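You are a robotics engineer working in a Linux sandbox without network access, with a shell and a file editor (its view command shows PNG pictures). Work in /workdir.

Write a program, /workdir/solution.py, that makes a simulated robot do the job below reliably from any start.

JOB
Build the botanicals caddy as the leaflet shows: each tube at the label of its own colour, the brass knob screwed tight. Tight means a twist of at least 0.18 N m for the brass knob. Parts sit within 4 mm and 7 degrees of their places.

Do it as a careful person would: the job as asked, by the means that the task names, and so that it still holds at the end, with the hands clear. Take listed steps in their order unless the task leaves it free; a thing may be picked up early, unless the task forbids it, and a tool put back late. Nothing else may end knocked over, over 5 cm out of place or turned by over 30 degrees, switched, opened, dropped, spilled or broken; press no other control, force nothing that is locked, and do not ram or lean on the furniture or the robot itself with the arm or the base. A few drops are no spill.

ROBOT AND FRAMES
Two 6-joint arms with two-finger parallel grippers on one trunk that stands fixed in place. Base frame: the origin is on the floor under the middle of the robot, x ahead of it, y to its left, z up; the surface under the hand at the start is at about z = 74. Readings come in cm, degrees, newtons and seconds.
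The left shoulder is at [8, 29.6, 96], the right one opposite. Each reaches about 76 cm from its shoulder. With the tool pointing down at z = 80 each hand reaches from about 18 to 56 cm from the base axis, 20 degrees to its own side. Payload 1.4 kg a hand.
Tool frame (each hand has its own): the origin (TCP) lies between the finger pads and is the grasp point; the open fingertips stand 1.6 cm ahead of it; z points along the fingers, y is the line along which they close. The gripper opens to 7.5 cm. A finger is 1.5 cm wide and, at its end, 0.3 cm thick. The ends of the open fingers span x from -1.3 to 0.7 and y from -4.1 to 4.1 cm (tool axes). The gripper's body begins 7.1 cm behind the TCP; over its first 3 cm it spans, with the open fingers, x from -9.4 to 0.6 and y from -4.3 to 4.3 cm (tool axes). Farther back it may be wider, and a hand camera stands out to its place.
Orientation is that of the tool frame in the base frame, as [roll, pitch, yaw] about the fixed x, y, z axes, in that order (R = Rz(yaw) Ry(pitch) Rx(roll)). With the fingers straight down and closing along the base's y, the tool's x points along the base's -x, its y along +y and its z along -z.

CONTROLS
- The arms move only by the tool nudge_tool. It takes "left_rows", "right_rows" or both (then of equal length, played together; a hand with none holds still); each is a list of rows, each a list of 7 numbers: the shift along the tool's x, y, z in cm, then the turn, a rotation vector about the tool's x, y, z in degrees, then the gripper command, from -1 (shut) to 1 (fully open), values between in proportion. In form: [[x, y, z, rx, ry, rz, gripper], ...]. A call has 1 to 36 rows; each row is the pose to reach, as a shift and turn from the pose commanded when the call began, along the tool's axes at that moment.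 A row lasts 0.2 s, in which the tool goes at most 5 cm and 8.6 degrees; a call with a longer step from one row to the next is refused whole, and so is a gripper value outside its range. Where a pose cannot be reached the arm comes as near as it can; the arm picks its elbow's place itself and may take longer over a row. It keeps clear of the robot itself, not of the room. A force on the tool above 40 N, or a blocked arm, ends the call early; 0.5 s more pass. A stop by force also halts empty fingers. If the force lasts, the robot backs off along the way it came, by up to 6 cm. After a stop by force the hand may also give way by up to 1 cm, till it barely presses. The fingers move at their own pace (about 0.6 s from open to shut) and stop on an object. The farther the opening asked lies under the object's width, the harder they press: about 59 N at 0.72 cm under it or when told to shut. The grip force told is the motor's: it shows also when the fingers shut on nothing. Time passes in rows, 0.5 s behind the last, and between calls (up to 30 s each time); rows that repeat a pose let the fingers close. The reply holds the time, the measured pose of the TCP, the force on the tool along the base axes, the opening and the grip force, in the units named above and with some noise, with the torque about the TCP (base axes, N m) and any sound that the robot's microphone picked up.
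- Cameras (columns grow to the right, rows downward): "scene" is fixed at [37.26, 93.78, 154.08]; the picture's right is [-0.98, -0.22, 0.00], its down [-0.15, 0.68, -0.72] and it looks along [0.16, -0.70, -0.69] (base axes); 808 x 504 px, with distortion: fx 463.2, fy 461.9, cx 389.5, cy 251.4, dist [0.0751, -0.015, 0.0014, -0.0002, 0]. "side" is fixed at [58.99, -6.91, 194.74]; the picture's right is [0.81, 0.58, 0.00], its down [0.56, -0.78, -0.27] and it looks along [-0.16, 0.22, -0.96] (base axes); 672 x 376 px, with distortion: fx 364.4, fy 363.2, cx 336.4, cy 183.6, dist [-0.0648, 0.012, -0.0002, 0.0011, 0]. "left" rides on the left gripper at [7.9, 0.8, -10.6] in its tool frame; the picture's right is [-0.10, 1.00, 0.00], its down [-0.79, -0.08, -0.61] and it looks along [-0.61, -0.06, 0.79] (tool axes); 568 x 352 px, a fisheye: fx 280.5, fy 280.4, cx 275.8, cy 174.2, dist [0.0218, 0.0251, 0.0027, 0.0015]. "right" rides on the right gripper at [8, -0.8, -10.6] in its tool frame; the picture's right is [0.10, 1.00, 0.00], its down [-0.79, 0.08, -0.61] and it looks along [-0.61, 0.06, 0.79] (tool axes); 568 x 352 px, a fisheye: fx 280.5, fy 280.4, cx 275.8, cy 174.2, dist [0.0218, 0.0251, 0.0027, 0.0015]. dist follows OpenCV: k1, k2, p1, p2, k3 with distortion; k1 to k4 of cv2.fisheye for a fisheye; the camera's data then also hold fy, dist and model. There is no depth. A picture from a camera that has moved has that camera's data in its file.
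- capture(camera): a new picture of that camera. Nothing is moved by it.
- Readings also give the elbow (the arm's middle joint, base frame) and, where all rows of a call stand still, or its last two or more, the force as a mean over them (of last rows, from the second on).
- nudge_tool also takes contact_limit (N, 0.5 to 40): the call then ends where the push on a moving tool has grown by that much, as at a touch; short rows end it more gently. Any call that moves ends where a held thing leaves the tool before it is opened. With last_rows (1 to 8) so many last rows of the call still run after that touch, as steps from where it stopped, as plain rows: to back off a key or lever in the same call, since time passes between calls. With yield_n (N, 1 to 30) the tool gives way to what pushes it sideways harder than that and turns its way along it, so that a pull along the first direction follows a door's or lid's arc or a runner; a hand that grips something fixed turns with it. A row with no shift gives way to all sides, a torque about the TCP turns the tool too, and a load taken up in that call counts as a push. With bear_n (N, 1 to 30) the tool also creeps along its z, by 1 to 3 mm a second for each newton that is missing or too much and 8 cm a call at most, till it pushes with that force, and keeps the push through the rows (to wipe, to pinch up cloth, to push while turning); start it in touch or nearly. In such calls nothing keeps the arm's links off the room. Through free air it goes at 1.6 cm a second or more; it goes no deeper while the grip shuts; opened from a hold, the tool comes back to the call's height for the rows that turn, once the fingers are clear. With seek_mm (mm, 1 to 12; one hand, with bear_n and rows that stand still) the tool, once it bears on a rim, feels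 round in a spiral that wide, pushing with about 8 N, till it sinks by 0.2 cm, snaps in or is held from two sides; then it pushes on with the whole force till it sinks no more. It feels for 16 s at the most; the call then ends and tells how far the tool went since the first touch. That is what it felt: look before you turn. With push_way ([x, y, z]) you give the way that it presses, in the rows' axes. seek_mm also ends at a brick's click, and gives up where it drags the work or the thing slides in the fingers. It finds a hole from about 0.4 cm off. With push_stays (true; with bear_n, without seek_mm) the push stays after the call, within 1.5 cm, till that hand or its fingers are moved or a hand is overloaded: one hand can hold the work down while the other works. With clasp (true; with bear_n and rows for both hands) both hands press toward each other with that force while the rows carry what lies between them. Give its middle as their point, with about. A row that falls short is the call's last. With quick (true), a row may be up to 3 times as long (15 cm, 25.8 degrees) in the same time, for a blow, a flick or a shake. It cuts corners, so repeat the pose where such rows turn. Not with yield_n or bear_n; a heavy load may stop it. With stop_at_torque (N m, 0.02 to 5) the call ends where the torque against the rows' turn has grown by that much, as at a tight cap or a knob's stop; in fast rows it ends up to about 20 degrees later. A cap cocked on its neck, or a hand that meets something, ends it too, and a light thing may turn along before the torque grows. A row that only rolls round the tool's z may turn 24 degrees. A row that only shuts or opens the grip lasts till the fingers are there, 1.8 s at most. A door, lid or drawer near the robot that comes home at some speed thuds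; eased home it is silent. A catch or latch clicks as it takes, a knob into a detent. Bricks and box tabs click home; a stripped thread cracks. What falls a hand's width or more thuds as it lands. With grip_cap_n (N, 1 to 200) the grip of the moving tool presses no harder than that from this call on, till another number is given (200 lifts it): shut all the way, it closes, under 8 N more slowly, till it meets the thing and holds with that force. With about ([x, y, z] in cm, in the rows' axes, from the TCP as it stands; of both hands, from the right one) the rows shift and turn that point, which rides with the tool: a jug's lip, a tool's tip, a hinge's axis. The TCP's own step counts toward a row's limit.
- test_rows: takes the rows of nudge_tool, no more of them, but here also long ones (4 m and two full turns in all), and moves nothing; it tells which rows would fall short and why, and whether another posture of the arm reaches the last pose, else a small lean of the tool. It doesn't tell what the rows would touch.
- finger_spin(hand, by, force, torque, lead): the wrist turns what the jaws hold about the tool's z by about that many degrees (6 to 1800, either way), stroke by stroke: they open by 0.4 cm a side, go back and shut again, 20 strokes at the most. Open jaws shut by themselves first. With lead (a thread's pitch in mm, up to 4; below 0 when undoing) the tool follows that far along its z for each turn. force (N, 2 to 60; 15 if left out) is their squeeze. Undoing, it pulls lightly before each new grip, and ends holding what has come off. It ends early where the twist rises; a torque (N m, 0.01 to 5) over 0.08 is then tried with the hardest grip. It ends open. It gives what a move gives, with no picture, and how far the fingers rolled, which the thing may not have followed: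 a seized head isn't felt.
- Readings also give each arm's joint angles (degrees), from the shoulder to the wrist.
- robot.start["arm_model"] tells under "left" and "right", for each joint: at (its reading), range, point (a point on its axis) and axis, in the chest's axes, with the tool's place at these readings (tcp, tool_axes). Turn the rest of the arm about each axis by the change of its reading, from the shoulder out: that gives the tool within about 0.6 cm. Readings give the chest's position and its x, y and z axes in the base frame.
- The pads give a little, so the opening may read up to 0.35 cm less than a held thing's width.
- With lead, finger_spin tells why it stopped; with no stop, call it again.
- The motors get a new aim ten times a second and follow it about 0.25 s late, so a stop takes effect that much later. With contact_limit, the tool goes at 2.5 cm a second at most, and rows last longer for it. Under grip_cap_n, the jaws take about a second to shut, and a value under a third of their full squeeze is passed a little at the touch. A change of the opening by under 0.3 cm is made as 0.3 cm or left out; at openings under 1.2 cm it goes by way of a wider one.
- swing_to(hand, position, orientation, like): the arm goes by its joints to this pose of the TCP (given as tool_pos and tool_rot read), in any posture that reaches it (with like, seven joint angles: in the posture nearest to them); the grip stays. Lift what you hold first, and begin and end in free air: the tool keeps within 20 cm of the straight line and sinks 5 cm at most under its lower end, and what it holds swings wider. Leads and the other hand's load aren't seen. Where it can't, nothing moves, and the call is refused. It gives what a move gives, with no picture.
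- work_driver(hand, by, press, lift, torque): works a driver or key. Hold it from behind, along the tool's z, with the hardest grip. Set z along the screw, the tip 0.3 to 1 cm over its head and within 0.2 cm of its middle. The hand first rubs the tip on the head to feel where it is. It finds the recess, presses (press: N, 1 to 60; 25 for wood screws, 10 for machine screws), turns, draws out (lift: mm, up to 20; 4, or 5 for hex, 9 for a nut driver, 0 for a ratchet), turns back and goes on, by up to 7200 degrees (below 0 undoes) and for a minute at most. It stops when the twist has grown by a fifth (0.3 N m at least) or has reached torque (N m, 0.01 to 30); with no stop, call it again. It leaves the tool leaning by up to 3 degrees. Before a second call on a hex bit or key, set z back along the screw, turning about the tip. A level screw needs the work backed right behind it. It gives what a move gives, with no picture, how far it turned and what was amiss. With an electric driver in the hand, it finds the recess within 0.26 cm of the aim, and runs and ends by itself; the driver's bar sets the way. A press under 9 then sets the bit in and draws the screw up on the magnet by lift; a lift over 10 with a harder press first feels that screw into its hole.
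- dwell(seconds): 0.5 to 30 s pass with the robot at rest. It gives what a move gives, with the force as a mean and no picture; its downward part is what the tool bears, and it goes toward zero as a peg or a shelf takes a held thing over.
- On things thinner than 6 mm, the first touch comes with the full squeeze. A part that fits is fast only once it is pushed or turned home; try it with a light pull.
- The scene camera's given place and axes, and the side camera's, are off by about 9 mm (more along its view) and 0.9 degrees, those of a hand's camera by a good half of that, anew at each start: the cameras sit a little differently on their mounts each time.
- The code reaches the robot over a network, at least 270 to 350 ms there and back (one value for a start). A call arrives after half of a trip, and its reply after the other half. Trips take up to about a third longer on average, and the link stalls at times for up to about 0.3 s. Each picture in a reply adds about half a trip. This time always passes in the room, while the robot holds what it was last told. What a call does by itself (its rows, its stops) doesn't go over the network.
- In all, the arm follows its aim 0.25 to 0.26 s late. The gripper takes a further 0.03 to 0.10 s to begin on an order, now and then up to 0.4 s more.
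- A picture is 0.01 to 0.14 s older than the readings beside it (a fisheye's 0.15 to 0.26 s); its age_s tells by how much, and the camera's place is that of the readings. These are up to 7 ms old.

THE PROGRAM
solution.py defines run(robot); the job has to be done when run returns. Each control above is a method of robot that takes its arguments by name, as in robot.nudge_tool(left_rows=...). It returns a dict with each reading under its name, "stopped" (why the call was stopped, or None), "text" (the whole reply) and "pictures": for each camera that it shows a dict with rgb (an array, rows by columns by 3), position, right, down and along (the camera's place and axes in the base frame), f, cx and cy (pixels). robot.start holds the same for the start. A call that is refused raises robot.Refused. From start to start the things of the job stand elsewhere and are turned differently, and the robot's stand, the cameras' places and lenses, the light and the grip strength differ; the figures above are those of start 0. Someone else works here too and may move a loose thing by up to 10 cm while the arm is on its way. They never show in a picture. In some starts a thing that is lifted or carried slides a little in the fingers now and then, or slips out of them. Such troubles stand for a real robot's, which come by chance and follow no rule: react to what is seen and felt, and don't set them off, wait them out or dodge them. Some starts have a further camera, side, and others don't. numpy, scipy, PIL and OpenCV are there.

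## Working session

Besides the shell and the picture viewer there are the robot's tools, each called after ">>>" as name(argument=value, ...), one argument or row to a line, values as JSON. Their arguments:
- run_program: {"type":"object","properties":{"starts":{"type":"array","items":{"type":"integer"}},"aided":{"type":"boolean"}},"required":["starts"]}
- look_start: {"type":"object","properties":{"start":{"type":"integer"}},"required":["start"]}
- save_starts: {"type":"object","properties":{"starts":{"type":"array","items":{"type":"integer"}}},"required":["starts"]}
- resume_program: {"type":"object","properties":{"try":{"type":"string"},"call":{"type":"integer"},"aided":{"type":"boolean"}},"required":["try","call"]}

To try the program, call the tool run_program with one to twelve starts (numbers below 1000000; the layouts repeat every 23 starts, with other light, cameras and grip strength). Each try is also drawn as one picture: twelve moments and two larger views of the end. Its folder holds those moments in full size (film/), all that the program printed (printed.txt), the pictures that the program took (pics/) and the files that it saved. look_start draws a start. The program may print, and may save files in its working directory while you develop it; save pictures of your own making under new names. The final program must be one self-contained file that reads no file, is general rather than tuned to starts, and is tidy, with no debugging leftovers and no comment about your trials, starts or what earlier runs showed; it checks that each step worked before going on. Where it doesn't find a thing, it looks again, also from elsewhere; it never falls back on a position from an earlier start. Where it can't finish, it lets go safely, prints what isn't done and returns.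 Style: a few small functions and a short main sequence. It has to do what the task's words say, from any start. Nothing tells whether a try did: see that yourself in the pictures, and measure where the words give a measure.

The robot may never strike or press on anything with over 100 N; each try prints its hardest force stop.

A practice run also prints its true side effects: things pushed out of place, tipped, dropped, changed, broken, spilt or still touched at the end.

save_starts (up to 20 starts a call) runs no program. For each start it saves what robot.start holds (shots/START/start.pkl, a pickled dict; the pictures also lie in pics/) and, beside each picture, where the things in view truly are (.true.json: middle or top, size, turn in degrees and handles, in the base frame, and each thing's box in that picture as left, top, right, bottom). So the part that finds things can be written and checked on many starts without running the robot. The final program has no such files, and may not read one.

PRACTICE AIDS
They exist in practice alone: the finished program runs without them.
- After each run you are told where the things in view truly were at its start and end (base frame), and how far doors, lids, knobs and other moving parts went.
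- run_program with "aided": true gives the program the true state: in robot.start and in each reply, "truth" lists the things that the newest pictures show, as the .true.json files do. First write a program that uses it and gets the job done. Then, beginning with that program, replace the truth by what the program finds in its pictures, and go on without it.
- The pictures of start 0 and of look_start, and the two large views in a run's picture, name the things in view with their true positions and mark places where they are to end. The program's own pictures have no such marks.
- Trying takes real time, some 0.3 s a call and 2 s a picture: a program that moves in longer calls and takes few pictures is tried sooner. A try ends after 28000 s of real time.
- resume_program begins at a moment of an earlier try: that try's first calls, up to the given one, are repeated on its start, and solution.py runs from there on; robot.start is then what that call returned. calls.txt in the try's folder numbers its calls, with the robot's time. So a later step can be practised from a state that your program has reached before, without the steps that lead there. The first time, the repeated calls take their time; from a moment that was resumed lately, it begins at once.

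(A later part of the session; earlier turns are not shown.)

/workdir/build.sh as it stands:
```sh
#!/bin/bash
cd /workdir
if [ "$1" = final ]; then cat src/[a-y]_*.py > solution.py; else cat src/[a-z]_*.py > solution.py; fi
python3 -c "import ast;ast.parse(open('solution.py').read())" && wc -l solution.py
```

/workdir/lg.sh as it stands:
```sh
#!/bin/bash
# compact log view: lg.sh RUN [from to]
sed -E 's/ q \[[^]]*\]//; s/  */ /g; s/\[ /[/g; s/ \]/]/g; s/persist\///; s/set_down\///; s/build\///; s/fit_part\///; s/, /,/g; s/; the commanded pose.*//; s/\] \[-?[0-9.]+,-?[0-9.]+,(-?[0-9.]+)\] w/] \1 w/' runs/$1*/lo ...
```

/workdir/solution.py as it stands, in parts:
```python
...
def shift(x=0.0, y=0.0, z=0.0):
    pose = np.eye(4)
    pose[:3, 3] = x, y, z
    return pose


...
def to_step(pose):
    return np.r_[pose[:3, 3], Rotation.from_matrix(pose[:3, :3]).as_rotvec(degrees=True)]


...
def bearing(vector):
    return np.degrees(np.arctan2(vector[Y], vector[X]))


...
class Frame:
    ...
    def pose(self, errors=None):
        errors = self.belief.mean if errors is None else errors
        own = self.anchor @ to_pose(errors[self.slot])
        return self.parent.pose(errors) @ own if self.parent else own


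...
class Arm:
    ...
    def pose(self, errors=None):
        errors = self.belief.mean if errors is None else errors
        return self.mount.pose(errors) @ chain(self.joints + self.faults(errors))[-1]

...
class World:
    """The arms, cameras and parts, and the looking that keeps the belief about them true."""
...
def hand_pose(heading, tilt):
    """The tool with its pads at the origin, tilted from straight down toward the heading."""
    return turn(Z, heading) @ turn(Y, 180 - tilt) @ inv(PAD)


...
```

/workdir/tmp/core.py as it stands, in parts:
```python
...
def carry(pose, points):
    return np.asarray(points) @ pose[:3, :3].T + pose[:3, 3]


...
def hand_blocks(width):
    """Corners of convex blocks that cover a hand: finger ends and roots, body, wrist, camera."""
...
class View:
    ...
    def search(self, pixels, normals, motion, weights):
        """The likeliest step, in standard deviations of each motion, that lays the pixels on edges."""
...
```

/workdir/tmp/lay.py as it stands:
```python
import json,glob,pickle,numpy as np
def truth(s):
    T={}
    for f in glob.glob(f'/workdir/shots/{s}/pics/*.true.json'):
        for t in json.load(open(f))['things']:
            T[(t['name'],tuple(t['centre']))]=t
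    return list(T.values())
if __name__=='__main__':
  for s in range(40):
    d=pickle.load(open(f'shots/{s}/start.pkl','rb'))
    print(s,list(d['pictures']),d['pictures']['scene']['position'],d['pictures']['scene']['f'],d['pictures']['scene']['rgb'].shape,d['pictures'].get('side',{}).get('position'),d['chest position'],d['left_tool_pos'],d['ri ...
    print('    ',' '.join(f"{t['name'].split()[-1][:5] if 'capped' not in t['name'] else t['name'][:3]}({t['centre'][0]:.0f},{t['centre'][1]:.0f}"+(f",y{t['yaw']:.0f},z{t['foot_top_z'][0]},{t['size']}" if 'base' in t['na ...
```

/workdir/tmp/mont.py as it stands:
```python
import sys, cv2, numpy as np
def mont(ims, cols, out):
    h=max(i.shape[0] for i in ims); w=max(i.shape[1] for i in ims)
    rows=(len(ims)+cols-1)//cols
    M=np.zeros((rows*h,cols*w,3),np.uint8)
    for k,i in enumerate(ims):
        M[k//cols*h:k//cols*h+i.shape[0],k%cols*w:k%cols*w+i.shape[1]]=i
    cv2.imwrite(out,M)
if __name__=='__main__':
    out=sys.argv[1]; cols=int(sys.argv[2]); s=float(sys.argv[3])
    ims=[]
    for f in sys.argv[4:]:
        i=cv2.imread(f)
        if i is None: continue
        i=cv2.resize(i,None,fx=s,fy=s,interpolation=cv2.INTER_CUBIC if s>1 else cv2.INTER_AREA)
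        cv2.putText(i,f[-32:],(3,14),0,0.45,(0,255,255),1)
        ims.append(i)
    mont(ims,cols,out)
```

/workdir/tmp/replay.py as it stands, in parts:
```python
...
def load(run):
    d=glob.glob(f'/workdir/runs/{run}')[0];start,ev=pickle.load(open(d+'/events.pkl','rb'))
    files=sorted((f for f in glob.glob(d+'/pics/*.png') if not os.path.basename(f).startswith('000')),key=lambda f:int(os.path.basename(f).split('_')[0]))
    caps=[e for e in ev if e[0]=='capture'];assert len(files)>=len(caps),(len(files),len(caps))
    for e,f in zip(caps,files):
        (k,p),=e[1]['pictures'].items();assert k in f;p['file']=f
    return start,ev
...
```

```bash
cd /workdir; ./lg.sh 012_start106 370 410 | grep  -v 'track base' | cut -c1-130; for r in 95 103 106 108 109; do ./lg.sh 012_start$r | grep 'stroke [0-9]' | awk '{printf "%s%s", $(NF-2), ($5==4?"/":" ")}'; echo; done; ./lg.sh 012_start109 | awk '/PLAN right blue/{f=1} /PLAN right yel/{f=0} f' | grep -v 'trim\|pick_up\|track base' | cut -c1-130
```

```text
 370 751.5 l pick_up/move 9 [72.9 13.4 77.3] miss [-0.69 0.12 -2.04] F [0.7,0.9,-3.4] -0.01 w 3.09
 371 757.0 l travel 23 [57.8 -0.5 92.6] miss [-0.67 0.3 -0.01] F [4.5,-1.3,-1.8] -0.04 w 3.09
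 373 757.0 track knob ok 49 38 52 0 43 44 at [58.05 -0.72 91.93] tilt 1.8 | err [-0.11 0.05 0.08] tt 1
 374 760.7 l enter/lower/move 5 [58.4 -0.8 91.4] miss [-0.04 0.04 -0.15] F [1.3,0.0,-0.7] -0.01 w 3.09
 376 760.7 track knob ok 48 47 48 46 48 49 at [58.78 -1.09 90.87] tilt 0.3 | err [-0.1 0.08 0.02] tt 1
 377 764.1 l enter/lower/move 4 [58.6 -1. 90.9] miss [0.15 -0.14 0.02] F [0.3,0.4,0.5] 0.0 w 3.09
 378 765.4 l enter/trim 2 [58.5 -0.8 90.6] miss [0. 0.1 -0.11] F [-0.2,-0.6,0.3] -0.02 w 3.09
 379 766.7 l enter/trim 2 [58.5 -0.8 90.6] miss [-0.07 0. -0.08] F [-0.1,0.1,1.1] -0.02 w 3.09
 380 768.0 l enter/trim 2 [58.5 -0.9 90.6] miss [-0.02 -0.09 0.02] F [-3.4,1.8,0.3] -0.02 w 3.09
 381 769.3 l enter/trim 2 [58.5 -0.8 90.6] miss [0.03 0.06 0.01] F [1.0,-0.9,-0.2] 0.01 w 3.09
 382 772.2 l enter/lower/move 10 [58.5 -0.9 90.2] miss [0.07 -0.02 1.02] F [-2.2,2.2,5.4] 0.04 w 3.09
 384 772.2 track knob ok 42 47 47 0 49 46 at [58.91 -1.16 89.69] tilt 0.6 | err [-0.05 0.08 -0.06] tt 1
 385 776.4 l enter/lower/move 7 [58.2 -0.7 90.7] miss [-0.34 0.19 -1.53] F [2.5,-2.4,-3.0] 0.01 w 3.09
 386 778.0 l enter/lower/move 4 [58.4 -0.9 91.5] miss [-0.17 -0.11 0.11] F [2.1,-2.3,-1.4] -0.04 w 3.09
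 388 778.0 track knob ok 47 43 51 0 46 41 at [58.74 -1.1 90.97] tilt 0.4 | err [-0.12 0.06 0.12] tt 1
 389 781.7 l enter/lower/move 5 [58.5 -1. 91.1] miss [-0.02 -0.06 0.19] F [-2.3,1.7,0.0] -0.04 w 3.09
 390 783.0 l enter/trim 2 [58.4 -0.8 90.9] miss [0.01 0.17 -0.23] F [-0.1,1.0,-0.3] 0.02 w 3.09
 391 784.3 l enter/trim 2 [58.5 -0.9 90.9] miss [0.01 -0.03 -0.07] F [-2.2,1.5,-1.5] 0.01 w 3.09
 392 787.3 l enter/lower/move 11 [58.6 -1. 90.3] miss [0.14 -0.02 1.12] F [-4.2,1.8,5.0] 0.01 w 3.09
 394 787.3 track knob ok 46 46 49 0 47 47 at [59. -1.25 89.77] tilt 0.9 | err [-0.07 0.04 0.03] tt 0
 395 791.4 l enter/lower/move 6 [58.4 -0.8 91.9] miss [-0.11 0.02 -0.33] F [-0.7,0.6,-3.8] 0.02 w 3.09
 396 792.9 l enter/lower/move 3 [58.6 -1. 91.8] miss [0.09 -0.12 0.29] F [-0.2,-0.1,-0.3] -0.04 w 3.09
 398 792.9 track knob ok 47 37 51 34 46 44 at [58.96 -1.26 91.26] tilt 0.3 | err [-0.11 0.04 0.11] tt 1
 399 796.8 l enter/lower/move 6 [58.6 -1. 90.5] miss [-0.1 0.06 -0.34] F [3.0,-1.7,0.2] 0.0 w 3.09
 400 798.1 l enter/trim 2 [58.7 -0.9 90.4] miss [-0.12 0.08 -0.2] F [-2.0,0.8,-0.8] -0.03 w 3.09
 401 799.4 l enter/trim 2 [58.7 -0.9 90.4] miss [-0.08 -0. -0.13] F [-2.5,1.2,0.4] 0.02 w 3.09
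 402 800.7 l enter/trim 2 [58.7 -0.9 90.4] miss [-0.04 0.06 -0.07] F [-1.9,0.6,-0.1] 0.02 w 3.09
 403 802.0 l enter/trim 2 [58.7 -0.9 90.4] miss [-0.06 0.02 -0.08] F [-2.4,1.6,-1.1] 0.05 w 3.09
 404 804.6 l enter/lower/move 9 [58.7 -1.1 90.3] miss [-0.02 -0.1 1.18] F [-3.0,1.3,4.2] 0.03 w 3.09
 406 804.6 track knob ok 44 44 49 38 45 42 at [59.13 -1.35 89.84] tilt 0.5 | err [-0.05 0.08 0.1] tt 3
 407 808.8 l enter/lower/move 6 [58.8 -0.9 92.3] miss [-0.02 0.06 0.11] F [-0.3,-0.1,-2.1] 0.02 w 3.09
 408 810.5 l enter/lower/move 4 [58.8 -1. 91.9] miss [0.29 -0.15 0.45] F [-0.9,1.3,-0.4] -0.05 w 3.09
 410 810.5 track knob ok 46 34 56 40 45 44 at [59.1 -1.18 91.31] tilt 4.7 | err [-0.19 0.15 0.06] tt 3
0.07/0.08 0.09/0.06 0.08/0.07 0.07/0.05 0.1/0.1 0.07/0.09 0.09/0.07 0.07/0.08 0.07/0.08 0.07/0.07 0.09/0.1 0.07/0.11 0.09/0.06 0.12/0.12 0.06/0.06 0.05/0.14 0.07/0.03 0.0/0.09 0.04/0.03 0.09/-0.21 0.44/0.53/
0.1/0.09 0.11/0.08 0.07/0.03 0.07/0.08 0.08/0.05 0.09/0.09 0.04/0.08 0.06/0.04 0.07/0.1 0.1/0.08 0.06/0.07 0.09/0.11 0.1/0.08 0.06/0.03 0.07/0.03 0.03/0.08 0.09/0.07 0.07/0.03 0.06/0.06 0.09/-0.09 0.77/0.81/
0.09/0.07 0.04/0.05 0.1/0.03 0.08/0.1 0.08/0.09 0.03/0.09 0.1/0.1 0.04/0.08 0.04/0.07 0.05/0.09 0.05/0.08 0.0/0.09 0.1/0.1 0.08/0.09 0.07/0.06 0.05/0.07 0.09/0.04 0.06/0.04 0.04/0.09 0.1/-0.09 0.59/0.57/
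0.08/0.09 0.12/0.11 0.09/0.14 0.11/0.14 0.06/0.13 0.09/0.12 0.11/0.04 0.13/0.12 0.07/0.11 0.1/0.08 0.11/0.09 0.12/0.09 0.09/0.08 0.08/0.14 0.11/0.09 0.05/0.08 0.1/0.08 0.06/0.05 0.03/0.1 0.11/-0.01 0.68/0.81/
0.08/0.06 0.06/0.05 0.06/0.06 0.02/0.12 0.06/0.04 0.06/0.09 0.06/0.1 0.07/0.07 0.05/0.1 0.09/0.11 0.05/0.11 0.08/0.06 0.03/0.06 0.09/0.0 0.02/0.09 0.07/0.12 0.03/0.09 -0.01/0.11 0.06/0.08 0.09/0.09 0.03/0.1 0.05/0.09 -0.03/0.05 0.02/0.13 0.08/-0.29 0.32/0.28 0.37/0.62/
 238 472.1 PLAN right blue tube cost 2.2 tilt 45
 240 479.8 track blue tube ok 72 73 at [39.89 -21.62 79.86] tilt 0.2 | err [-0.11 0.19 0.04] tt 0
 242 482.7 track blue tube ok 63 64 at [39.89 -21.63 79.88] tilt 0.2 | err [-0.12 0.17 0.06] tt 0
 246 495.3 r travel 25 [61.2 -1.1 100.1] miss [-0.08 -0.04 0.1] F [-4.0,-2.1,-1.7] -0.03 w 2.5
 248 495.3 track blue tube ok 45 48 54 41 67 40 at [62.09 -0.67 95.41] tilt 6.1 | err [-0.46 0.91 0.] tt 6
 249 500.9 r enter/lower/move 16 [61.3 -1. 91.7] miss [-0.12 -0.06 -0.19] F [0.0,0.6,2.1] 0.02 w 2.5
 251 500.9 track blue tube ok 47 61 58 0 63 41 at [61.66 -0.88 86.87] tilt 0.3 | err [-0.47 0.96 0.06] tt 1
 252 504.3 r enter/lower/move 4 [61.4 -1.2 90.9] miss [-0.15 0.07 -0.36] F [-3.2,-1.9,-0.6] 0.02 w 2.5
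 257 512.0 r enter/lower/move 9 [61.8 -1.2 90.7] miss [0.27 0.01 1.21] F [6.2,3.3,3.3] -0.04 w 2.5
 259 512.0 track blue tube ok 45 64 60 45 66 41 at [62.3 -1.04 85.9] tilt 1.3 | err [-0.42 0.87 -0.01] tt 1
 260 515.8 r enter/lower/move 6 [61.4 -1.4 93.] miss [-0.06 -0.07 0.25] F [-5.3,-2.3,-1.5] 0.03 w 2.5
 261 517.5 r enter/lower/move 4 [61.7 -1.6 91.4] miss [-0.05 -0.18 -0.44] F [-2.4,-0.9,-0.6] 0.06 w 2.5
 263 517.5 track blue tube ok 43 58 57 39 58 34 at [62.12 -1.53 86.62] tilt 0.6 | err [-0.5 0.95 0.01] tt 1
 264 521.0 r enter/lower/move 4 [61.7 -1.5 90.9] miss [0.11 -0.04 -0.28] F [6.0,2.5,1.5] -0.02 w 2.5
 266 524.8 r enter/lower/move 9 [61.8 -1.2 90.7] miss [0.25 0.15 1.18] F [4.7,2.6,2.2] 0.0 w 2.5
 268 524.8 track blue tube ok 46 61 61 37 66 40 at [62.34 -0.97 85.91] tilt 1.4 | err [-0.44 0.97 -0.1] tt 1
 269 528.6 r enter/lower/move 6 [61.4 -1.2 92.9] miss [-0.05 -0.1 0.19] F [-6.2,-3.8,-1.6] 0.03 w 2.5
 270 530.3 r enter/lower/move 4 [61.4 -1.3 91.5] miss [-0.06 -0. -0.42] F [0.2,0.6,0.6] 0.04 w 2.5
 272 530.3 track blue tube ok 46 58 62 32 61 46 at [61.8 -1.13 86.64] tilt 0.6 | err [-0.38 0.89 -0.07] tt 1
 273 533.8 r enter/lower/move 4 [62.2 -1. 91.9] miss [0.41 0.25 0.65] F [0.9,0.3,0.2] 0.04 w 2.5
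 278 541.5 r enter/lower/move 9 [62.1 -1.1 90.7] miss [0.34 0.14 1.23] F [5.0,3.7,1.9] -0.02 w 2.5
 280 541.5 track blue tube ok 50 63 64 49 64 44 at [62.69 -0.84 85.91] tilt 1.6 | err [-0.38 0.94 -0.1] tt 1
 281 545.6 r enter/lower/move 7 [61.6 -1.3 92.8] miss [-0.18 0.02 0.02] F [-8.2,-3.8,-1.9] 0.02 w 2.5
 282 547.4 r enter/lower/move 4 [61.5 -1.3 91.5] miss [-0.1 0.18 -0.3] F [4.3,2.2,-0.1] 0.04 w 2.5
 284 547.4 track blue tube ok 47 57 57 36 59 48 at [61.94 -1.16 86.7] tilt 0.2 | err [-0.43 0.81 -0.01] tt 1
 285 550.8 r enter/lower/move 4 [61.5 -1.3 91.6] miss [0.2 -0.15 0.28] F [5.3,2.5,1.0] -0.01 w 2.5
 290 559.0 r enter/lower/move 12 [61.2 -0.8 89.5] miss [-0.08 0.33 -0.14] F [0.0,0.1,1.2] -0.03 w 2.5
 292 559.0 track blue tube ok 44 57 53 0 65 0 at [61.63 -0.53 84.66] tilt 0.5 | err [0.11 0.03 -0.05] tt 1
 293 564.2 r enter/lower/move 13 [60.9 -0.3 86.1] miss [-0.11 0.09 -0.41] F [0.4,0.0,0.1] 0.03 w 2.5
 298 571.7 r enter/lower/move 8 [61. -0.4 84.9] miss [0.09 -0.12 0.12] F [1.2,0.8,2.0] -0.05 w 2.5
 300 571.7 track blue tube ok 0 68 50 0 77 33 at [61.38 -0.04 80.19] tilt 1.7 | err [-0.09 0.09 -0.02] tt 1
 301 575.0 r lower/move 3 [61. -0.4 85.1] miss [0.02 0.11 0.24] F [9.1,4.4,-0.4] 0.03 w 2.5
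 302 576.3 r let_go/grip 1 [61.1 -0.4 85.1] F [3.9,2.9,-0.4] -0.01 w 3.6
 303 578.5 r let_go/move 7 [61.4 -0.3 88.8] miss [0.31 0.03 0.73] F [4.2,3.5,-1.8] -0.02 w 3.6
 305 578.5 track blue tube ok 0 74 52 0 74 0 at [61.58 -0.19 80.11] tilt 1.3 | err [0.02 0.02 -0.] tt 0
```

```bash
cd /workdir; ./lg.sh 012_start109 | grep 'track base' | awk '$1>150 && $1<340' | cut -c1-130; cd tmp; OMP_NUM_THREADS=1 python3 ov.py 012s109:248:blue 012s109:251:blue 012s109:292:blue 012s109:238:purple
```

```text
 153 325.4 track base ok 72 63 72 64 67 70 at [61.47 -6.26 81.11] tilt 0.0 | err [-0.53 -0.16 0.01] tt 0 yawerr 0.1
 161 336.6 track base ok 67 59 69 58 59 66 at [61.48 -6.28 81.11] tilt 0.0 | err [-0.52 -0.18 0.01] tt 0 yawerr 0.1
 168 349.1 track base ok 71 51 71 52 54 66 at [61.49 -6.29 81.11] tilt 0.0 | err [-0.51 -0.19 0.01] tt 0 yawerr 0.1
 173 355.7 track base ok 69 60 69 58 57 63 at [61.5 -6.31 81.1] tilt 0.0 | err [-0.5 -0.21 0.] tt 0 yawerr 0.1
 183 380.2 track base ok 64 45 65 43 47 62 at [61.52 -6.31 81.1] tilt 0.0 | err [-0.48 -0.21 0.] tt 0 yawerr 0.1
 186 386.2 track base ok 63 62 64 61 64 61 at [61.53 -6.33 81.11] tilt 0.0 | err [-0.47 -0.23 0.01] tt 0 yawerr 0.2
 194 397.5 track base ok 62 63 63 63 64 62 at [61.56 -6.35 81.11] tilt 0.0 | err [-0.44 -0.25 0.01] tt 0 yawerr 0.1
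 199 406.6 track base ok 62 61 63 60 63 59 at [61.56 -6.35 81.11] tilt 0.0 | err [-0.44 -0.25 0.01] tt 0 yawerr 0.1
 204 413.6 track base ok 60 62 60 62 64 58 at [61.56 -6.36 81.11] tilt 0.0 | err [-0.44 -0.26 0.01] tt 0 yawerr 0.1
 214 435.4 track base ok 64 66 65 65 68 63 at [61.58 -6.35 81.11] tilt 0.0 | err [-0.42 -0.25 0.01] tt 0 yawerr 0.2
 217 441.3 track base ok 63 66 64 65 68 61 at [61.59 -6.36 81.11] tilt 0.0 | err [-0.41 -0.26 0.01] tt 0 yawerr 0.1
 225 452.6 track base ok 0 63 53 0 64 0 at [61.6 -6.36 81.11] tilt 0.0 | err [-0.4 -0.26 0.01] tt 0 yawerr 0.1
 233 465.4 track base ok 0 67 52 0 67 0 at [61.62 -6.33 81.11] tilt 0.0 | err [-0.38 -0.23 0.01] tt 0 yawerr 0.2
 238 472.1 track base ok 0 61 49 0 62 0 at [61.6 -6.31 81.11] tilt 0.0 | err [-0.4 -0.21 0.01] tt 0 yawerr 0.2
 248 495.3 track base ok 0 0 44 0 0 44 at [62.05 -6.98 81.11] tilt 0.0 | err [0.05 -0.88 0.01] tt 0 yawerr -0.0
 251 500.9 track base ok 42 0 41 0 62 0 at [62.03 -6.94 81.11] tilt 0.0 | err [0.03 -0.84 0.01] tt 0 yawerr -0.0
 259 512.0 track base ok 38 0 41 0 41 0 at [61.93 -6.81 81.11] tilt 0.0 | err [-0.07 -0.71 0.01] tt 0 yawerr -2.4
 263 517.5 track base ok 37 0 42 0 58 0 at [62.03 -6.98 81.11] tilt 0.0 | err [0.03 -0.88 0.01] tt 0 yawerr -0.5
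 268 524.8 track base ok 39 0 40 0 51 0 at [61.98 -6.93 81.11] tilt 0.0 | err [-0.02 -0.83 0.01] tt 0 yawerr -0.6
 272 530.3 track base ok 46 0 45 0 60 0 at [61.98 -6.92 81.11] tilt 0.0 | err [-0.02 -0.82 0.01] tt 0 yawerr -0.5
 280 541.5 track base ok 43 0 45 0 52 0 at [61.97 -6.88 81.11] tilt 0.0 | err [-0.03 -0.78 0.01] tt 0 yawerr -0.5
 284 547.4 track base ok 45 0 45 0 59 0 at [61.97 -6.87 81.11] tilt 0.0 | err [-0.03 -0.77 0.01] tt 0 yawerr -0.5
 292 559.0 track base ok 47 0 48 0 63 0 at [61.52 -6.06 81.11] tilt 0.0 | err [-0.48 0.04 0.01] tt 0 yawerr -0.7
 300 571.7 track base ok 0 53 45 0 53 0 at [61.57 -6.04 81.11] tilt 0.0 | err [-0.43 0.06 0.01] tt 0 yawerr -0.6
 305 578.5 track base ok 0 67 48 0 67 0 at [61.56 -6.01 81.11] tilt 0.0 | err [-0.44 0.09 0.01] tt 0 yawerr -0.6
 316 601.4 track base ok 0 63 54 0 64 36 at [61.88 -6.49 81.11] tilt 0.0 | err [-0.12 -0.39 0.01] tt 0 yawerr -0.2
 319 607.4 track base ok 48 49 55 0 60 30 at [61.92 -6.53 81.11] tilt 0.0 | err [-0.08 -0.43 0.01] tt 0 yawerr -0.1
 324 615.2 track base ok 51 52 54 43 57 43 at [61.92 -6.56 81.11] tilt 0.0 | err [-0.08 -0.46 0.01] tt 0 yawerr -0.1
 332 628.0 track base ok 52 54 55 51 59 44 at [61.92 -6.55 81.11] tilt 0.0 | err [-0.08 -0.45 0.01] tt 0 yawerr -0.2
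 337 634.7 track base ok 51 52 52 53 56 46 at [61.92 -6.57 81.11] tilt 0.0 | err [-0.08 -0.47 0.01] tt 0 yawerr -0.2
```

View /workdir/tmp/a.png

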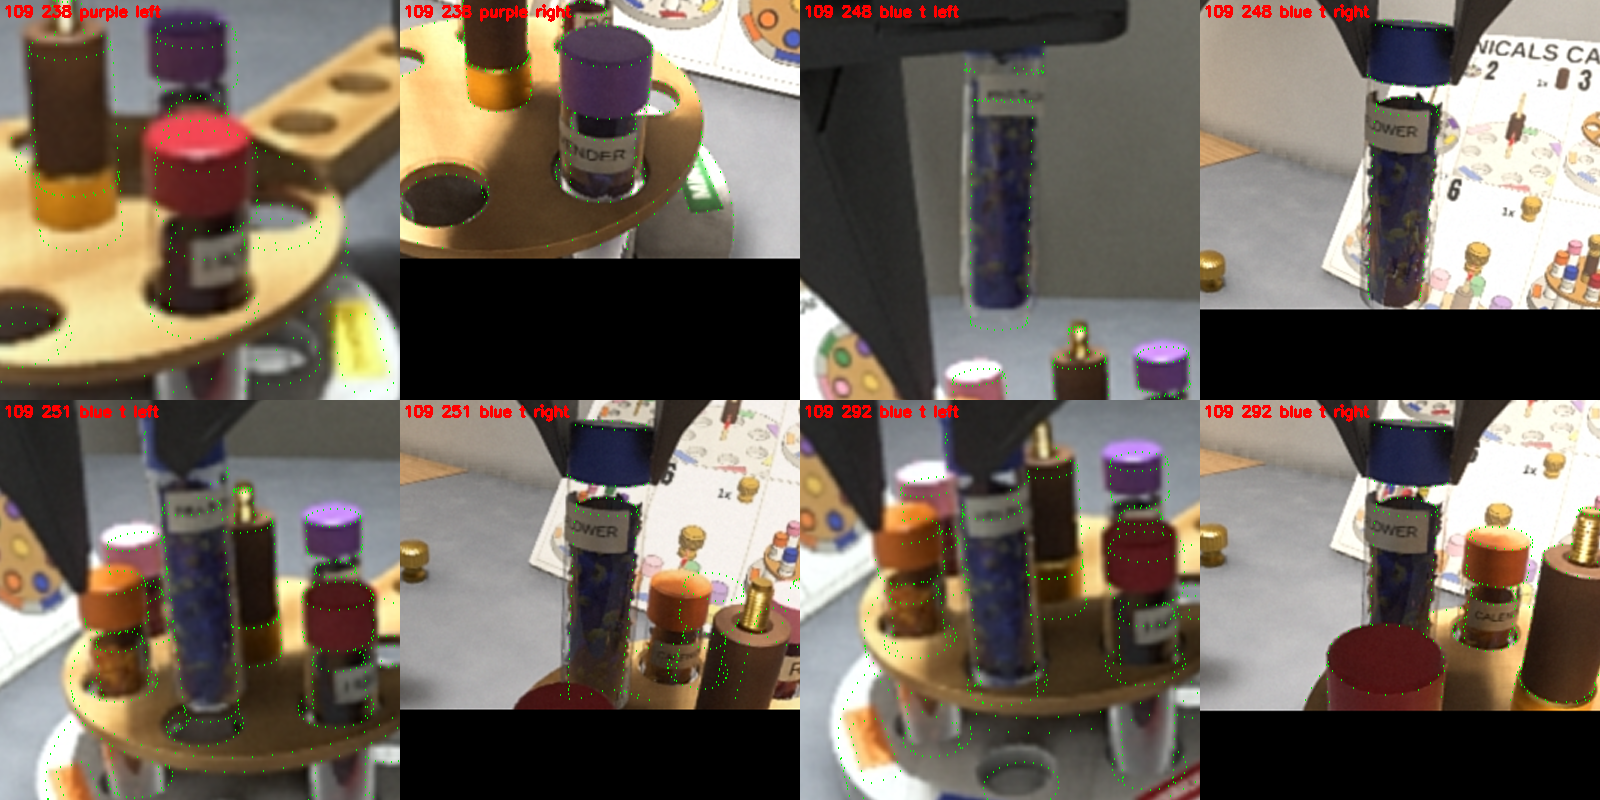

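```bash
cd /workdir/tmp; python3 - <<'E'
import pickle,numpy as np,glob
for r in sorted(glob.glob('../runs/01[02]*')):
    s,ops=pickle.load(open(r+'/ops.pkl','rb'));last={}
    for o in ops:
        if o[0]=='read': last.pop(o[1],None)
        if o[0]=='capture':
            for k,l in o[1]:
                p=np.r_[l['position'],np.array(l['along'])*57]
                if k in last and abs(p-last[k]).max()>.04: print(r[8:],o[3],k,(p-last[k]).round(2))
                last[k]=p
E
cd ..; ./lg.sh 012_start109 214 226 | cut -c1-140
```

```text
010_start49 71 right [ 0.06  0.04  0.   -0.07  0.05  0.06]
010_start49 157 left [-0.05  0.05  0.03  0.01 -0.01  0.01]
010_start49 187 left [-0.03  0.01  0.04 -0.01 -0.01  0.04]
010_start56 54 right [ 0.03  0.04 -0.02 -0.06  0.03  0.02]
010_start56 97 right [ 0.04  0.06  0.   -0.03  0.02  0.02]
010_start56 108 right [ 0.04  0.03 -0.02 -0.06  0.03  0.03]
010_start56 121 right [ 0.02 -0.01 -0.02 -0.05  0.03  0.05]
010_start56 141 right [-0.01  0.02 -0.03 -0.05  0.01 -0.02]
010_start56 152 right [ 0.    0.01 -0.03 -0.05  0.01  0.  ]
010_start56 175 left [ 0.03  0.02  0.03  0.02 -0.01  0.05]
010_start56 187 left [ 0.04  0.02  0.    0.02 -0.01  0.05]
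010_start56 304 left [ 0.04 -0.12 -0.01 -0.11 -0.05  0.06]
010_start56 314 left [ 0.03 -0.04 -0.03 -0.08 -0.03  0.02]
010_start56 332 left [ 0.02  0.   -0.04 -0.07 -0.02  0.  ]
010_start56 342 left [ 0.01 -0.02 -0.04 -0.05 -0.02  0.  ]
010_start56 362 left [ 0.01 -0.01 -0.04 -0.06 -0.02  0.  ]
010_start56 428 right [ 0.02  0.08 -0.03 -0.09  0.05  0.03]
010_start56 437 right [ 0.01  0.04 -0.03 -0.06  0.02  0.01]
010_start57 52 right [ 0.03  0.01  0.01 -0.02  0.03  0.07]
010_start57 63 right [ 0.07  0.03  0.02 -0.03  0.03  0.06]
010_start57 100 right [ 0.03  0.03  0.   -0.01  0.02  0.06]
010_start57 109 right [ 0.06  0.05  0.01 -0.04  0.03  0.05]
010_start57 138 left [ 0.04  0.03  0.06  0.07 -0.01  0.11]
010_start57 148 left [ 0.01  0.01  0.08  0.04 -0.01  0.07]
010_start57 165 left [ 0.01  0.01  0.03  0.01 -0.01  0.05]
010_start60 56 right [ 0.06  0.03 -0.03 -0.03  0.02  0.03]
010_start60 66 right [ 0.04  0.03 -0.03 -0.06  0.03  0.02]
010_start60 90 right [ 0.01  0.02 -0.03 -0.06  0.02  0.01]
010_start60 103 right [ 0.02  0.03  0.01 -0.13  0.05  0.  ]
010_start60 143 left [-0.02  0.04  0.08  0.01 -0.01  0.05]
010_start60 154 left [-0.03  0.04  0.06  0.01 -0.01  0.05]
010_start60 172 left [-0.01  0.02  0.05 -0.01 -0.02  0.04]
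010_start60 182 left [ 0.02  0.02  0.04  0.01 -0.01  0.05]
010_start60 211 left [-0.01  0.    0.04 -0.02 -0.02  0.04]
010_start62 62 right [ 0.03  0.05  0.01 -0.02  0.02  0.04]
010_start62 135 left [-0.05  0.03  0.02  0.02  0.    0.02]
010_start62 215 left [ 0.06 -0.06  0.03 -0.03 -0.03  0.07]
010_start62 225 left [ 0.08 -0.01 -0.01 -0.03 -0.04  0.07]
010_start68 55 right [ 0.07  0.04  0.02 -0.02  0.02  0.05]
010_start68 65 right [ 0.05  0.03 -0.01 -0.04  0.02  0.03]
010_start68 91 right [ 0.03  0.02 -0.03 -0.05  0.02  0.02]
010_start68 139 left [-0.05  0.03  0.04 -0.01 -0.01  0.03]
010_start68 176 left [-0.01  0.    0.04 -0.01 -0.01  0.03]
010_start68 196 left [-0.01 -0.01  0.05 -0.02 -0.02  0.03]
012_start101 65 right [ 0.02 -0.01  0.01 -0.06  0.02  0.01]
012_start101 88 right [ 0.01  0.01 -0.02 -0.05  0.02 -0.01]
012_start101 361 left [ 0.05 -0.03  0.02 -0.02 -0.02  0.02]
012_start101 368 left [ 0.04 -0.01  0.   -0.02 -0.02  0.03]
012_start101 378 left [ 0.02 -0.02  0.01 -0.01 -0.02  0.05]
012_start101 624 left [ 0.02 -0.06 -0.01 -0.04 -0.02  0.01]
012_start101 692 left [ 0.02 -0.02 -0.02 -0.11 -0.05  0.01]
012_start101 794 left [ 0.03 -0.03  0.   -0.05 -0.02  0.02]
012_start101 802 left [ 0.03 -0.02 -0.02 -0.05 -0.02  0.03]
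012_start101 896 left [ 0.06 -0.04  0.04 -0.04 -0.02  0.03]
012_start101 1063 left [ 0.07 -0.01 -0.01 -0.12 -0.03 -0.01]
012_start102 66 right [ 0.04  0.03 -0.05 -0.07  0.03  0.02]
012_start102 91 right [ 0.02  0.01 -0.03 -0.08  0.03  0.01]
012_start102 149 left [ 0.01  0.   -0.06 -0.02 -0.01  0.  ]
012_start102 209 left [ 0.    0.02  0.   -0.05 -0.01 -0.01]
012_start102 254 left [-0.01  0.02 -0.04 -0.01 -0.01  0.  ]
012_start102 321 left [ 0.03 -0.02  0.03 -0.05 -0.02  0.04]
012_start102 326 left [ 0.01  0.   -0.01 -0.06 -0.01 -0.01]
012_start102 354 left [ 0.04 -0.04 -0.01 -0.05 -0.02  0.03]
012_start102 366 left [ 0.04 -0.06 -0.04 -0.02 -0.01  0.01]
012_start102 406 left [ 0.01 -0.02 -0.04 -0.03 -0.01 -0.01]
012_start103 51 right [ 0.04  0.02  0.01 -0.02  0.02  0.05]
012_start103 66 right [ 0.05  0.03  0.01 -0.03  0.03  0.06]
012_start103 92 right [ 0.05  0.01 -0.01 -0.04  0.02  0.03]
012_start103 149 left [ 0.02 -0.01  0.07  0.03 -0.02  0.09]
012_start106 65 right [ 0.    0.03  0.   -0.06  0.02 -0.02]
012_start106 75 right [ 0.01  0.03 -0.04 -0.07  0.03  0.01]
012_start106 100 right [ 0.    0.02 -0.04 -0.06  0.02  0.  ]
012_start106 130 left [ 0.02  0.01  0.04  0.02 -0.01  0.04]
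012_start106 138 left [0.04 0.05 0.07 0.05 0.   0.07]
012_start106 146 left [ 0.02  0.01  0.04  0.04 -0.02  0.07]
012_start106 161 left [ 0.02  0.02  0.08  0.02 -0.02  0.07]
012_start106 180 left [0.   0.01 0.04 0.01 0.   0.02]
012_start108 86 right [ 0.06  0.06  0.02 -0.01  0.02  0.05]
012_start108 103 right [ 0.04  0.02  0.01 -0.02  0.02  0.06]
012_start109 65 right [ 0.05  0.03 -0.02 -0.06  0.03  0.04]
012_start109 92 right [ 0.03  0.02 -0.03 -0.06  0.02  0.01]
012_start109 161 left [ 0.01  0.   -0.04 -0.01 -0.01 -0.01]
012_start109 225 left [-0.11 -0.03 -0.22 -0.08  0.02 -0.19]
012_start95 66 right [ 0.04  0.06 -0.03 -0.09  0.03 -0.01]
012_start95 182 left [ 0.01  0.01 -0.05 -0.02 -0.02  0.02]
012_start95 212 left [ 0.01  0.02 -0.04 -0.05 -0.01 -0.01]
012_start95 387 right [ 0.01 -0.05  0.08  0.05 -0.01  0.06]
 214 435.4 track base ok 64 66 65 65 68 63 at [61.58 -6.35 81.11] tilt 0.0 | err [-0.42 -0.25 0.01] tt 0 yawerr 0.2
 214 435.4 track purple tube ok 43 58 49 60 67 46 at [59.29 -12.16 95.45] tilt 1.7 | err [-0.18 0.08 0.04] tt 3
 215 441.3 r enter/lower/move 16 [58.7 -11.7 91.3] miss [-0.14 -0.03 -0.27] F [-1.3,0.1,0.3] -0.01 w 2.48
 217 441.3 track base ok 63 66 64 65 68 61 at [61.59 -6.36 81.11] tilt 0.0 | err [-0.41 -0.26 0.01] tt 0 yawerr 0.1
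 217 441.3 track purple tube ok 54 64 57 63 64 53 at [59.07 -11.75 86.8] tilt 0.7 | err [-0.13 0.02 -0.02] tt 1
 218 444.7 r enter/lower/move 4 [58.8 -11.8 90.9] miss [0.01 -0.06 -0.06] F [4.5,1.2,0.4] -0.04 w 2.48
 219 446.0 r enter/trim 2 [58.8 -11.8 90.9] miss [-0.04 -0.02 -0.02] F [4.5,1.9,0.0] -0.04 w 2.48
 220 447.2 r enter/trim 2 [58.7 -11.8 90.9] miss [-0.05 -0.01 -0.02] F [4.2,1.2,-0.4] -0.04 w 2.48
 221 448.4 r enter/trim 2 [58.8 -11.7 91.] miss [0.06 0.04 0.04] F [5.1,1.5,0.3] -0.02 w 2.48
 222 449.7 r enter/trim 2 [58.6 -11.8 90.8] miss [-0.18 -0.07 -0.11] F [4.0,1.8,0.4] -0.04 w 2.48
 223 452.6 r enter/lower/move 10 [58.6 -11.7 89.2] miss [-0.18 0. -0.18] F [0.1,0.1,0.9] -0.01 w 2.48
 225 452.6 track base ok 0 63 53 0 64 0 at [61.6 -6.36 81.11] tilt 0.0 | err [-0.4 -0.26 0.01] tt 0 yawerr 0.1
 225 452.6 track purple tube ok 38 67 57 56 64 36 at [59.03 -11.64 84.65] tilt 0.5 | err [-0.08 0.01 0.04] tt 1
 226 457.6 r enter/lower/move 12 [58.5 -11.7 86.1] miss [-0.19 0. -0.15] F [0.0,0.8,0.5] -0.07 w 2.48
```

```bash
cd /workdir && cat src/[a-y]_*.py > solution.py && cat >> solution.py <<'E'
def run(robot):
    import pickle
    w = World(robot); out = []
    for side, ys in (('left', (-5, 8, 18, 28, 38, 48, 58)), ('right', (-10, -25, -40))):
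      arm = w.arms[side]; back = inv(arm.pose())
      for y in ys:
        for z in (75.5, 78, 84.5, 92):
          for t in (5, 25, 40, 50):
            for dh in (0,):
              P = []
              for x in np.arange(42, 10, -1.0):
                h = bearing(np.array((x, y, 0)) - arm.shoulder) + dh
                P.append(shift(x, y, z) @ hand_pose(h, t))
              try: r = robot.test_rows(**{side + '_rows': [[*map(float, to_step(back @ p)), 0.2] for p in P]})['text']
              except robot.Refused as e: r = 'REF ' + str(e)
              out.append((side, y, z, t, P, r))
    pickle.dump(out, open('probe.pkl', 'wb'))
    raise SystemExit
E
```

```text
(no output)
```

>>> run_program(
  starts=[114],
  aided=true,
)

```text
start 114: the program ran to its end; ended at 53 s after 160 calls; force stops 0; side effects: none; picture: runs/013_start114/film.png
truly, at the start (base frame, cm): marble caddy base middle [53.7, -5.3, 81.1], turned -87.0 degrees; walnut sleeve middle [27.2, 24.4, 76.1], turned -1.0 degrees; walnut sleeve middle [50.2, 32.4, 76.1], turned -131.0 degrees; bamboo guide plate middle [52.0, 17.2, 75.2], turned -103.0 degrees; blue-capped pea flower tube middle [35.1, -24.3, 79.8], turned -102.0 degrees; red-capped hibiscus tube middle [47.1, -33.4, 79.8], turned -94.0 degrees; yellow-capped chamomile tube middle [33.8, -18.9, 79.8], turned -84.0 degrees; purple-capped lavender tube middle [45.9, -27.9, 79.8], turned -76.0 degrees; green-capped mint tube middle [32.5, -13.4, 79.8], turned -66.0 degrees; pink-capped rose tube middle [36.4, -29.8, 79.8], turned -57.0 degrees; orange-capped calendula tube middle [48.3, -38.9, 79.8], turned -49.0 degrees; brass knob middle [37.3, 28.1, 75.8], turned 58.0 degrees; bamboo tube holder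 middle [34.5, -21.6, 75.3], turned -77.0 degrees; bamboo tube holder middle [47.1, -33.4, 75.3], turned -78.0 degrees
truly, at the end (base frame, cm): marble caddy base middle [53.7, -5.3, 81.1], turned -87.0 degrees; walnut sleeve middle [27.2, 24.4, 76.1], turned -1.0 degrees; walnut sleeve middle [50.2, 32.4, 76.1], turned -131.0 degrees; bamboo guide plate middle [52.0, 17.2, 75.2], turned -103.0 degrees; blue-capped pea flower tube middle [35.1, -24.3, 79.8], turned -102.0 degrees; red-capped hibiscus tube middle [47.1, -33.4, 79.8], turned -94.0 degrees; yellow-capped chamomile tube middle [33.8, -18.9, 79.8], turned -84.0 degrees; purple-capped lavender tube middle [45.9, -27.9, 79.8], turned -76.0 degrees; green-capped mint tube middle [32.5, -13.4, 79.8], turned -66.0 degrees; pink-capped rose tube middle [36.4, -29.8, 79.8], turned -57.0 degrees; orange-capped calendula tube middle [48.3, -38.9, 79.8], turned -49.0 degrees; brass knob middle [37.3, 28.1, 75.8], turned 58.0 degrees; bamboo tube holder middle [34.5, -21.6, 75.3], turned -77.0 degrees; bamboo tube holder middle [47.1, -33.4, 75.3], turned -78.0 degrees
```

```bash
cd /workdir && ./build.sh && cd tmp && python3 - <<'E'
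from off import *
import re
O=pickle.load(open('../runs/013_start114/probe.pkl','rb'))
print(O[50][-1][:900])
E
```

```text
1177 solution.py
left hand would fall short: row 12, 13, 14, 15, 16, 17, 18, 19, 20, 21, 22, 23, 24, 25, 26, 27, 28, 29, 30, 31, 32 (row 12: the arm would meet the robot's body; short by 1.3 cm and 0.0 degrees; no clear posture reaches the last pose from here)
```

```bash
cd /workdir/tmp && python3 - <<'E'
from off import *
import re
O=pickle.load(open('../runs/013_start114/probe.pkl','rb'));last=None
for side,y,z,t,P,r in O:
    if (side,y,z)!=last: print('\n',side[0],y,z,end=': ');last=side,y,z
    m=re.search(r"\(row (\d+): ([^;]*)",r)
    if not m: print('t%d ok |'%t,end=' ');continue
    k=int(m[1])-1;c=carry(P[k],np.vstack(hand_blocks(4.5)));c=c[c[:,0].argmin()]
    print('t%d x%d'%(t,42-k),('B %.0f,%.0f,%.0f |'%tuple(c)) if 'body' in m[2] else m[2][-12:]+' |',end=' ')
E
```

```text
 l -5 75.5: t5 x22 B 15,3,87 | t25 x23 B 13,3,99 | t40 x23 B 11,9,95 | t50 x24 B 10,11,92 | 
 l -5 78: t5 x22 B 15,3,90 | t25 x23 B 13,3,102 | t40 x23 B 11,9,98 | t50 x24 B 10,11,94 | 
 l -5 84.5: t5 x20 B 14,4,96 | t25 x20 B 11,4,108 | t40 x21 B 9,9,104 | t50 x23 B 9,11,101 | 
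 l -5 92: t5 x42 he shoulder) | t25 ok | t40 ok | t50 ok | 
 l 8 75.5: t5 x22 B 14,15,87 | t25 x26 B 14,13,99 | t40 x27 B 11,17,95 | t50 x25 B 8,20,92 | 
 l 8 78: t5 x21 B 13,15,90 | t25 x26 B 14,13,102 | t40 x27 B 11,17,98 | t50 x28 B 10,19,94 | 
 l 8 84.5: t5 x20 B 12,15,96 | t25 x20 B 9,15,108 | t40 x21 B 7,20,104 | t50 x27 B 9,20,101 | 
 l 8 92: t5 ok | t25 ok | t40 x13 B 3,23,112 | t50 x13 B 2,26,108 | 
 l 18 75.5: t5 x24 B 14,22,87 | t25 x29 B 15,22,83 | t40 x30 B 12,21,95 | t50 x29 he shoulder) | 
 l 18 78: t5 x21 B 11,23,90 | t25 x29 B 15,22,86 | t40 x30 B 12,21,98 | t50 x31 B 10,22,94 | 
 l 18 84.5: t5 x19 B 10,23,96 | t25 x22 B 9,24,92 | t40 x23 B 6,24,104 | t50 x30 B 9,23,101 | 
 l 18 92: t5 x13 B 6,26,104 | t25 x22 B 9,24,100 | t40 x25 B 7,23,112 | t50 x25 B 5,25,108 | 
 l 28 75.5: t5 x26 B 15,27,87 | t25 x30 B 16,27,83 | t40 x31 B 13,24,95 | t50 x31 he shoulder) | 
 l 28 78: t5 x21 B 10,27,90 | t25 x30 B 16,27,86 | t40 x32 B 14,24,98 | t50 x32 B 11,25,94 | 
 l 28 84.5: t5 x23 B 12,27,96 | t25 x26 B 12,27,92 | t40 x26 B 8,25,104 | t50 x32 B 11,25,101 | 
 l 28 92: t5 x20 B 9,27,104 | t25 x25 B 11,27,100 | t40 x28 B 10,25,112 | t50 x28 B 7,25,108 | 
 l 38 75.5: t5 x25 B 14,36,87 | t25 x30 B 16,36,83 | t40 x31 B 13,37,95 | t50 x30 he shoulder) | 
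 l 38 78: t5 x20 B 10,35,90 | t25 x30 B 16,36,86 | t40 x31 B 13,37,98 | t50 x32 B 11,37,94 | 
 l 38 84.5: t5 x22 B 12,36,96 | t25 x24 B 10,35,92 | t40 x25 B 7,36,104 | t50 x32 B 11,37,101 | 
 l 38 92: t5 x17 B 7,34,104 | t25 x24 B 10,35,100 | t40 x27 B 9,36,112 | t50 x27 B 6,35,108 | 
 l 48 75.5: t5 x24 B 15,42,87 | t25 x28 B 16,41,83 | t40 x30 B 13,41,95 | t50 x27 B 8,38,92 | 
 l 48 78: t5 x11 B 5,46,104 | t25 x28 B 16,41,86 | t40 x30 B 13,41,98 | t50 x30 B 10,40,94 | 
 l 48 84.5: t5 ok | t25 x15 B 5,40,108 | t40 x21 B 6,38,104 | t50 x30 B 10,40,101 | 
 l 48 92: t5 ok | t25 x15 B 5,40,116 | t40 x20 B 5,37,112 | t50 x20 B 3,35,108 | 
 l 58 75.5: t5 ok | t25 ok | t40 x18 B 6,44,95 | t50 ok | 
 l 58 78: t5 ok | t25 ok | t40 x19 B 7,44,98 | t50 x20 B 6,42,94 | 
 l 58 84.5: t5 ok | t25 ok | t40 ok | t50 x20 B 6,42,101 | 
 l 58 92: t5 ok | t25 ok | t40 ok | t50 ok | 
 r -10 75.5: t5 x22 B 14,-17,87 | t25 x26 B 14,-15,99 | t40 x28 B 12,-18,95 | t50 x25 B 7,-22,92 | 
 r -10 78: t5 x24 he other arm | t25 x26 B 14,-15,102 | t40 x28 B 12,-18,98 | t50 x28 B 9,-20,94 | 
 r -10 84.5: t5 x29 he other arm | t25 x20 B 9,-17,108 | t40 x21 B 6,-21,104 | t50 x28 B 9,-20,101 | 
 r -10 92: t5 x31 he other arm | t25 ok | t40 x17 B 4,-23,112 | t50 x17 B 3,-26,108 | 
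 r -25 75.5: t5 x25 B 14,-25,87 | t25 x30 B 16,-25,83 | t40 x31 B 13,-24,95 | t50 x31 he shoulder) | 
 r -25 78: t5 x20 B 9,-26,90 | t25 x30 B 16,-25,86 | t40 x31 B 13,-24,98 | t50 x32 B 11,-24,94 | 
 r -25 84.5: t5 x23 B 12,-26,96 | t25 x25 B 11,-26,92 | t40 x25 B 7,-25,104 | t50 x32 B 11,-24,101 | 
 r -25 92: t5 x19 B 8,-26,104 | t25 x25 B 11,-26,100 | t40 x28 B 10,-24,112 | t50 x28 B 7,-25,108 | 
 r -40 75.5: t5 x25 B 15,-37,87 | t25 x30 B 16,-37,83 | t40 x31 B 13,-38,95 | t50 x30 he shoulder) | 
 r -40 78: t5 x20 B 10,-36,90 | t25 x30 B 16,-37,86 | t40 x31 B 13,-38,98 | t50 x32 B 11,-37,94 | 
 r -40 84.5: t5 x20 B 10,-36,96 | t25 x23 B 10,-35,92 | t40 x25 B 7,-36,104 | t50 x32 B 11,-37,101 | 
 r -40 92: t5 x16 B 7,-34,104 | t25 x23 B 10,-35,100 | t40 x26 B 8,-37,112 | t50 x26 B 5,-35,108 | 
```

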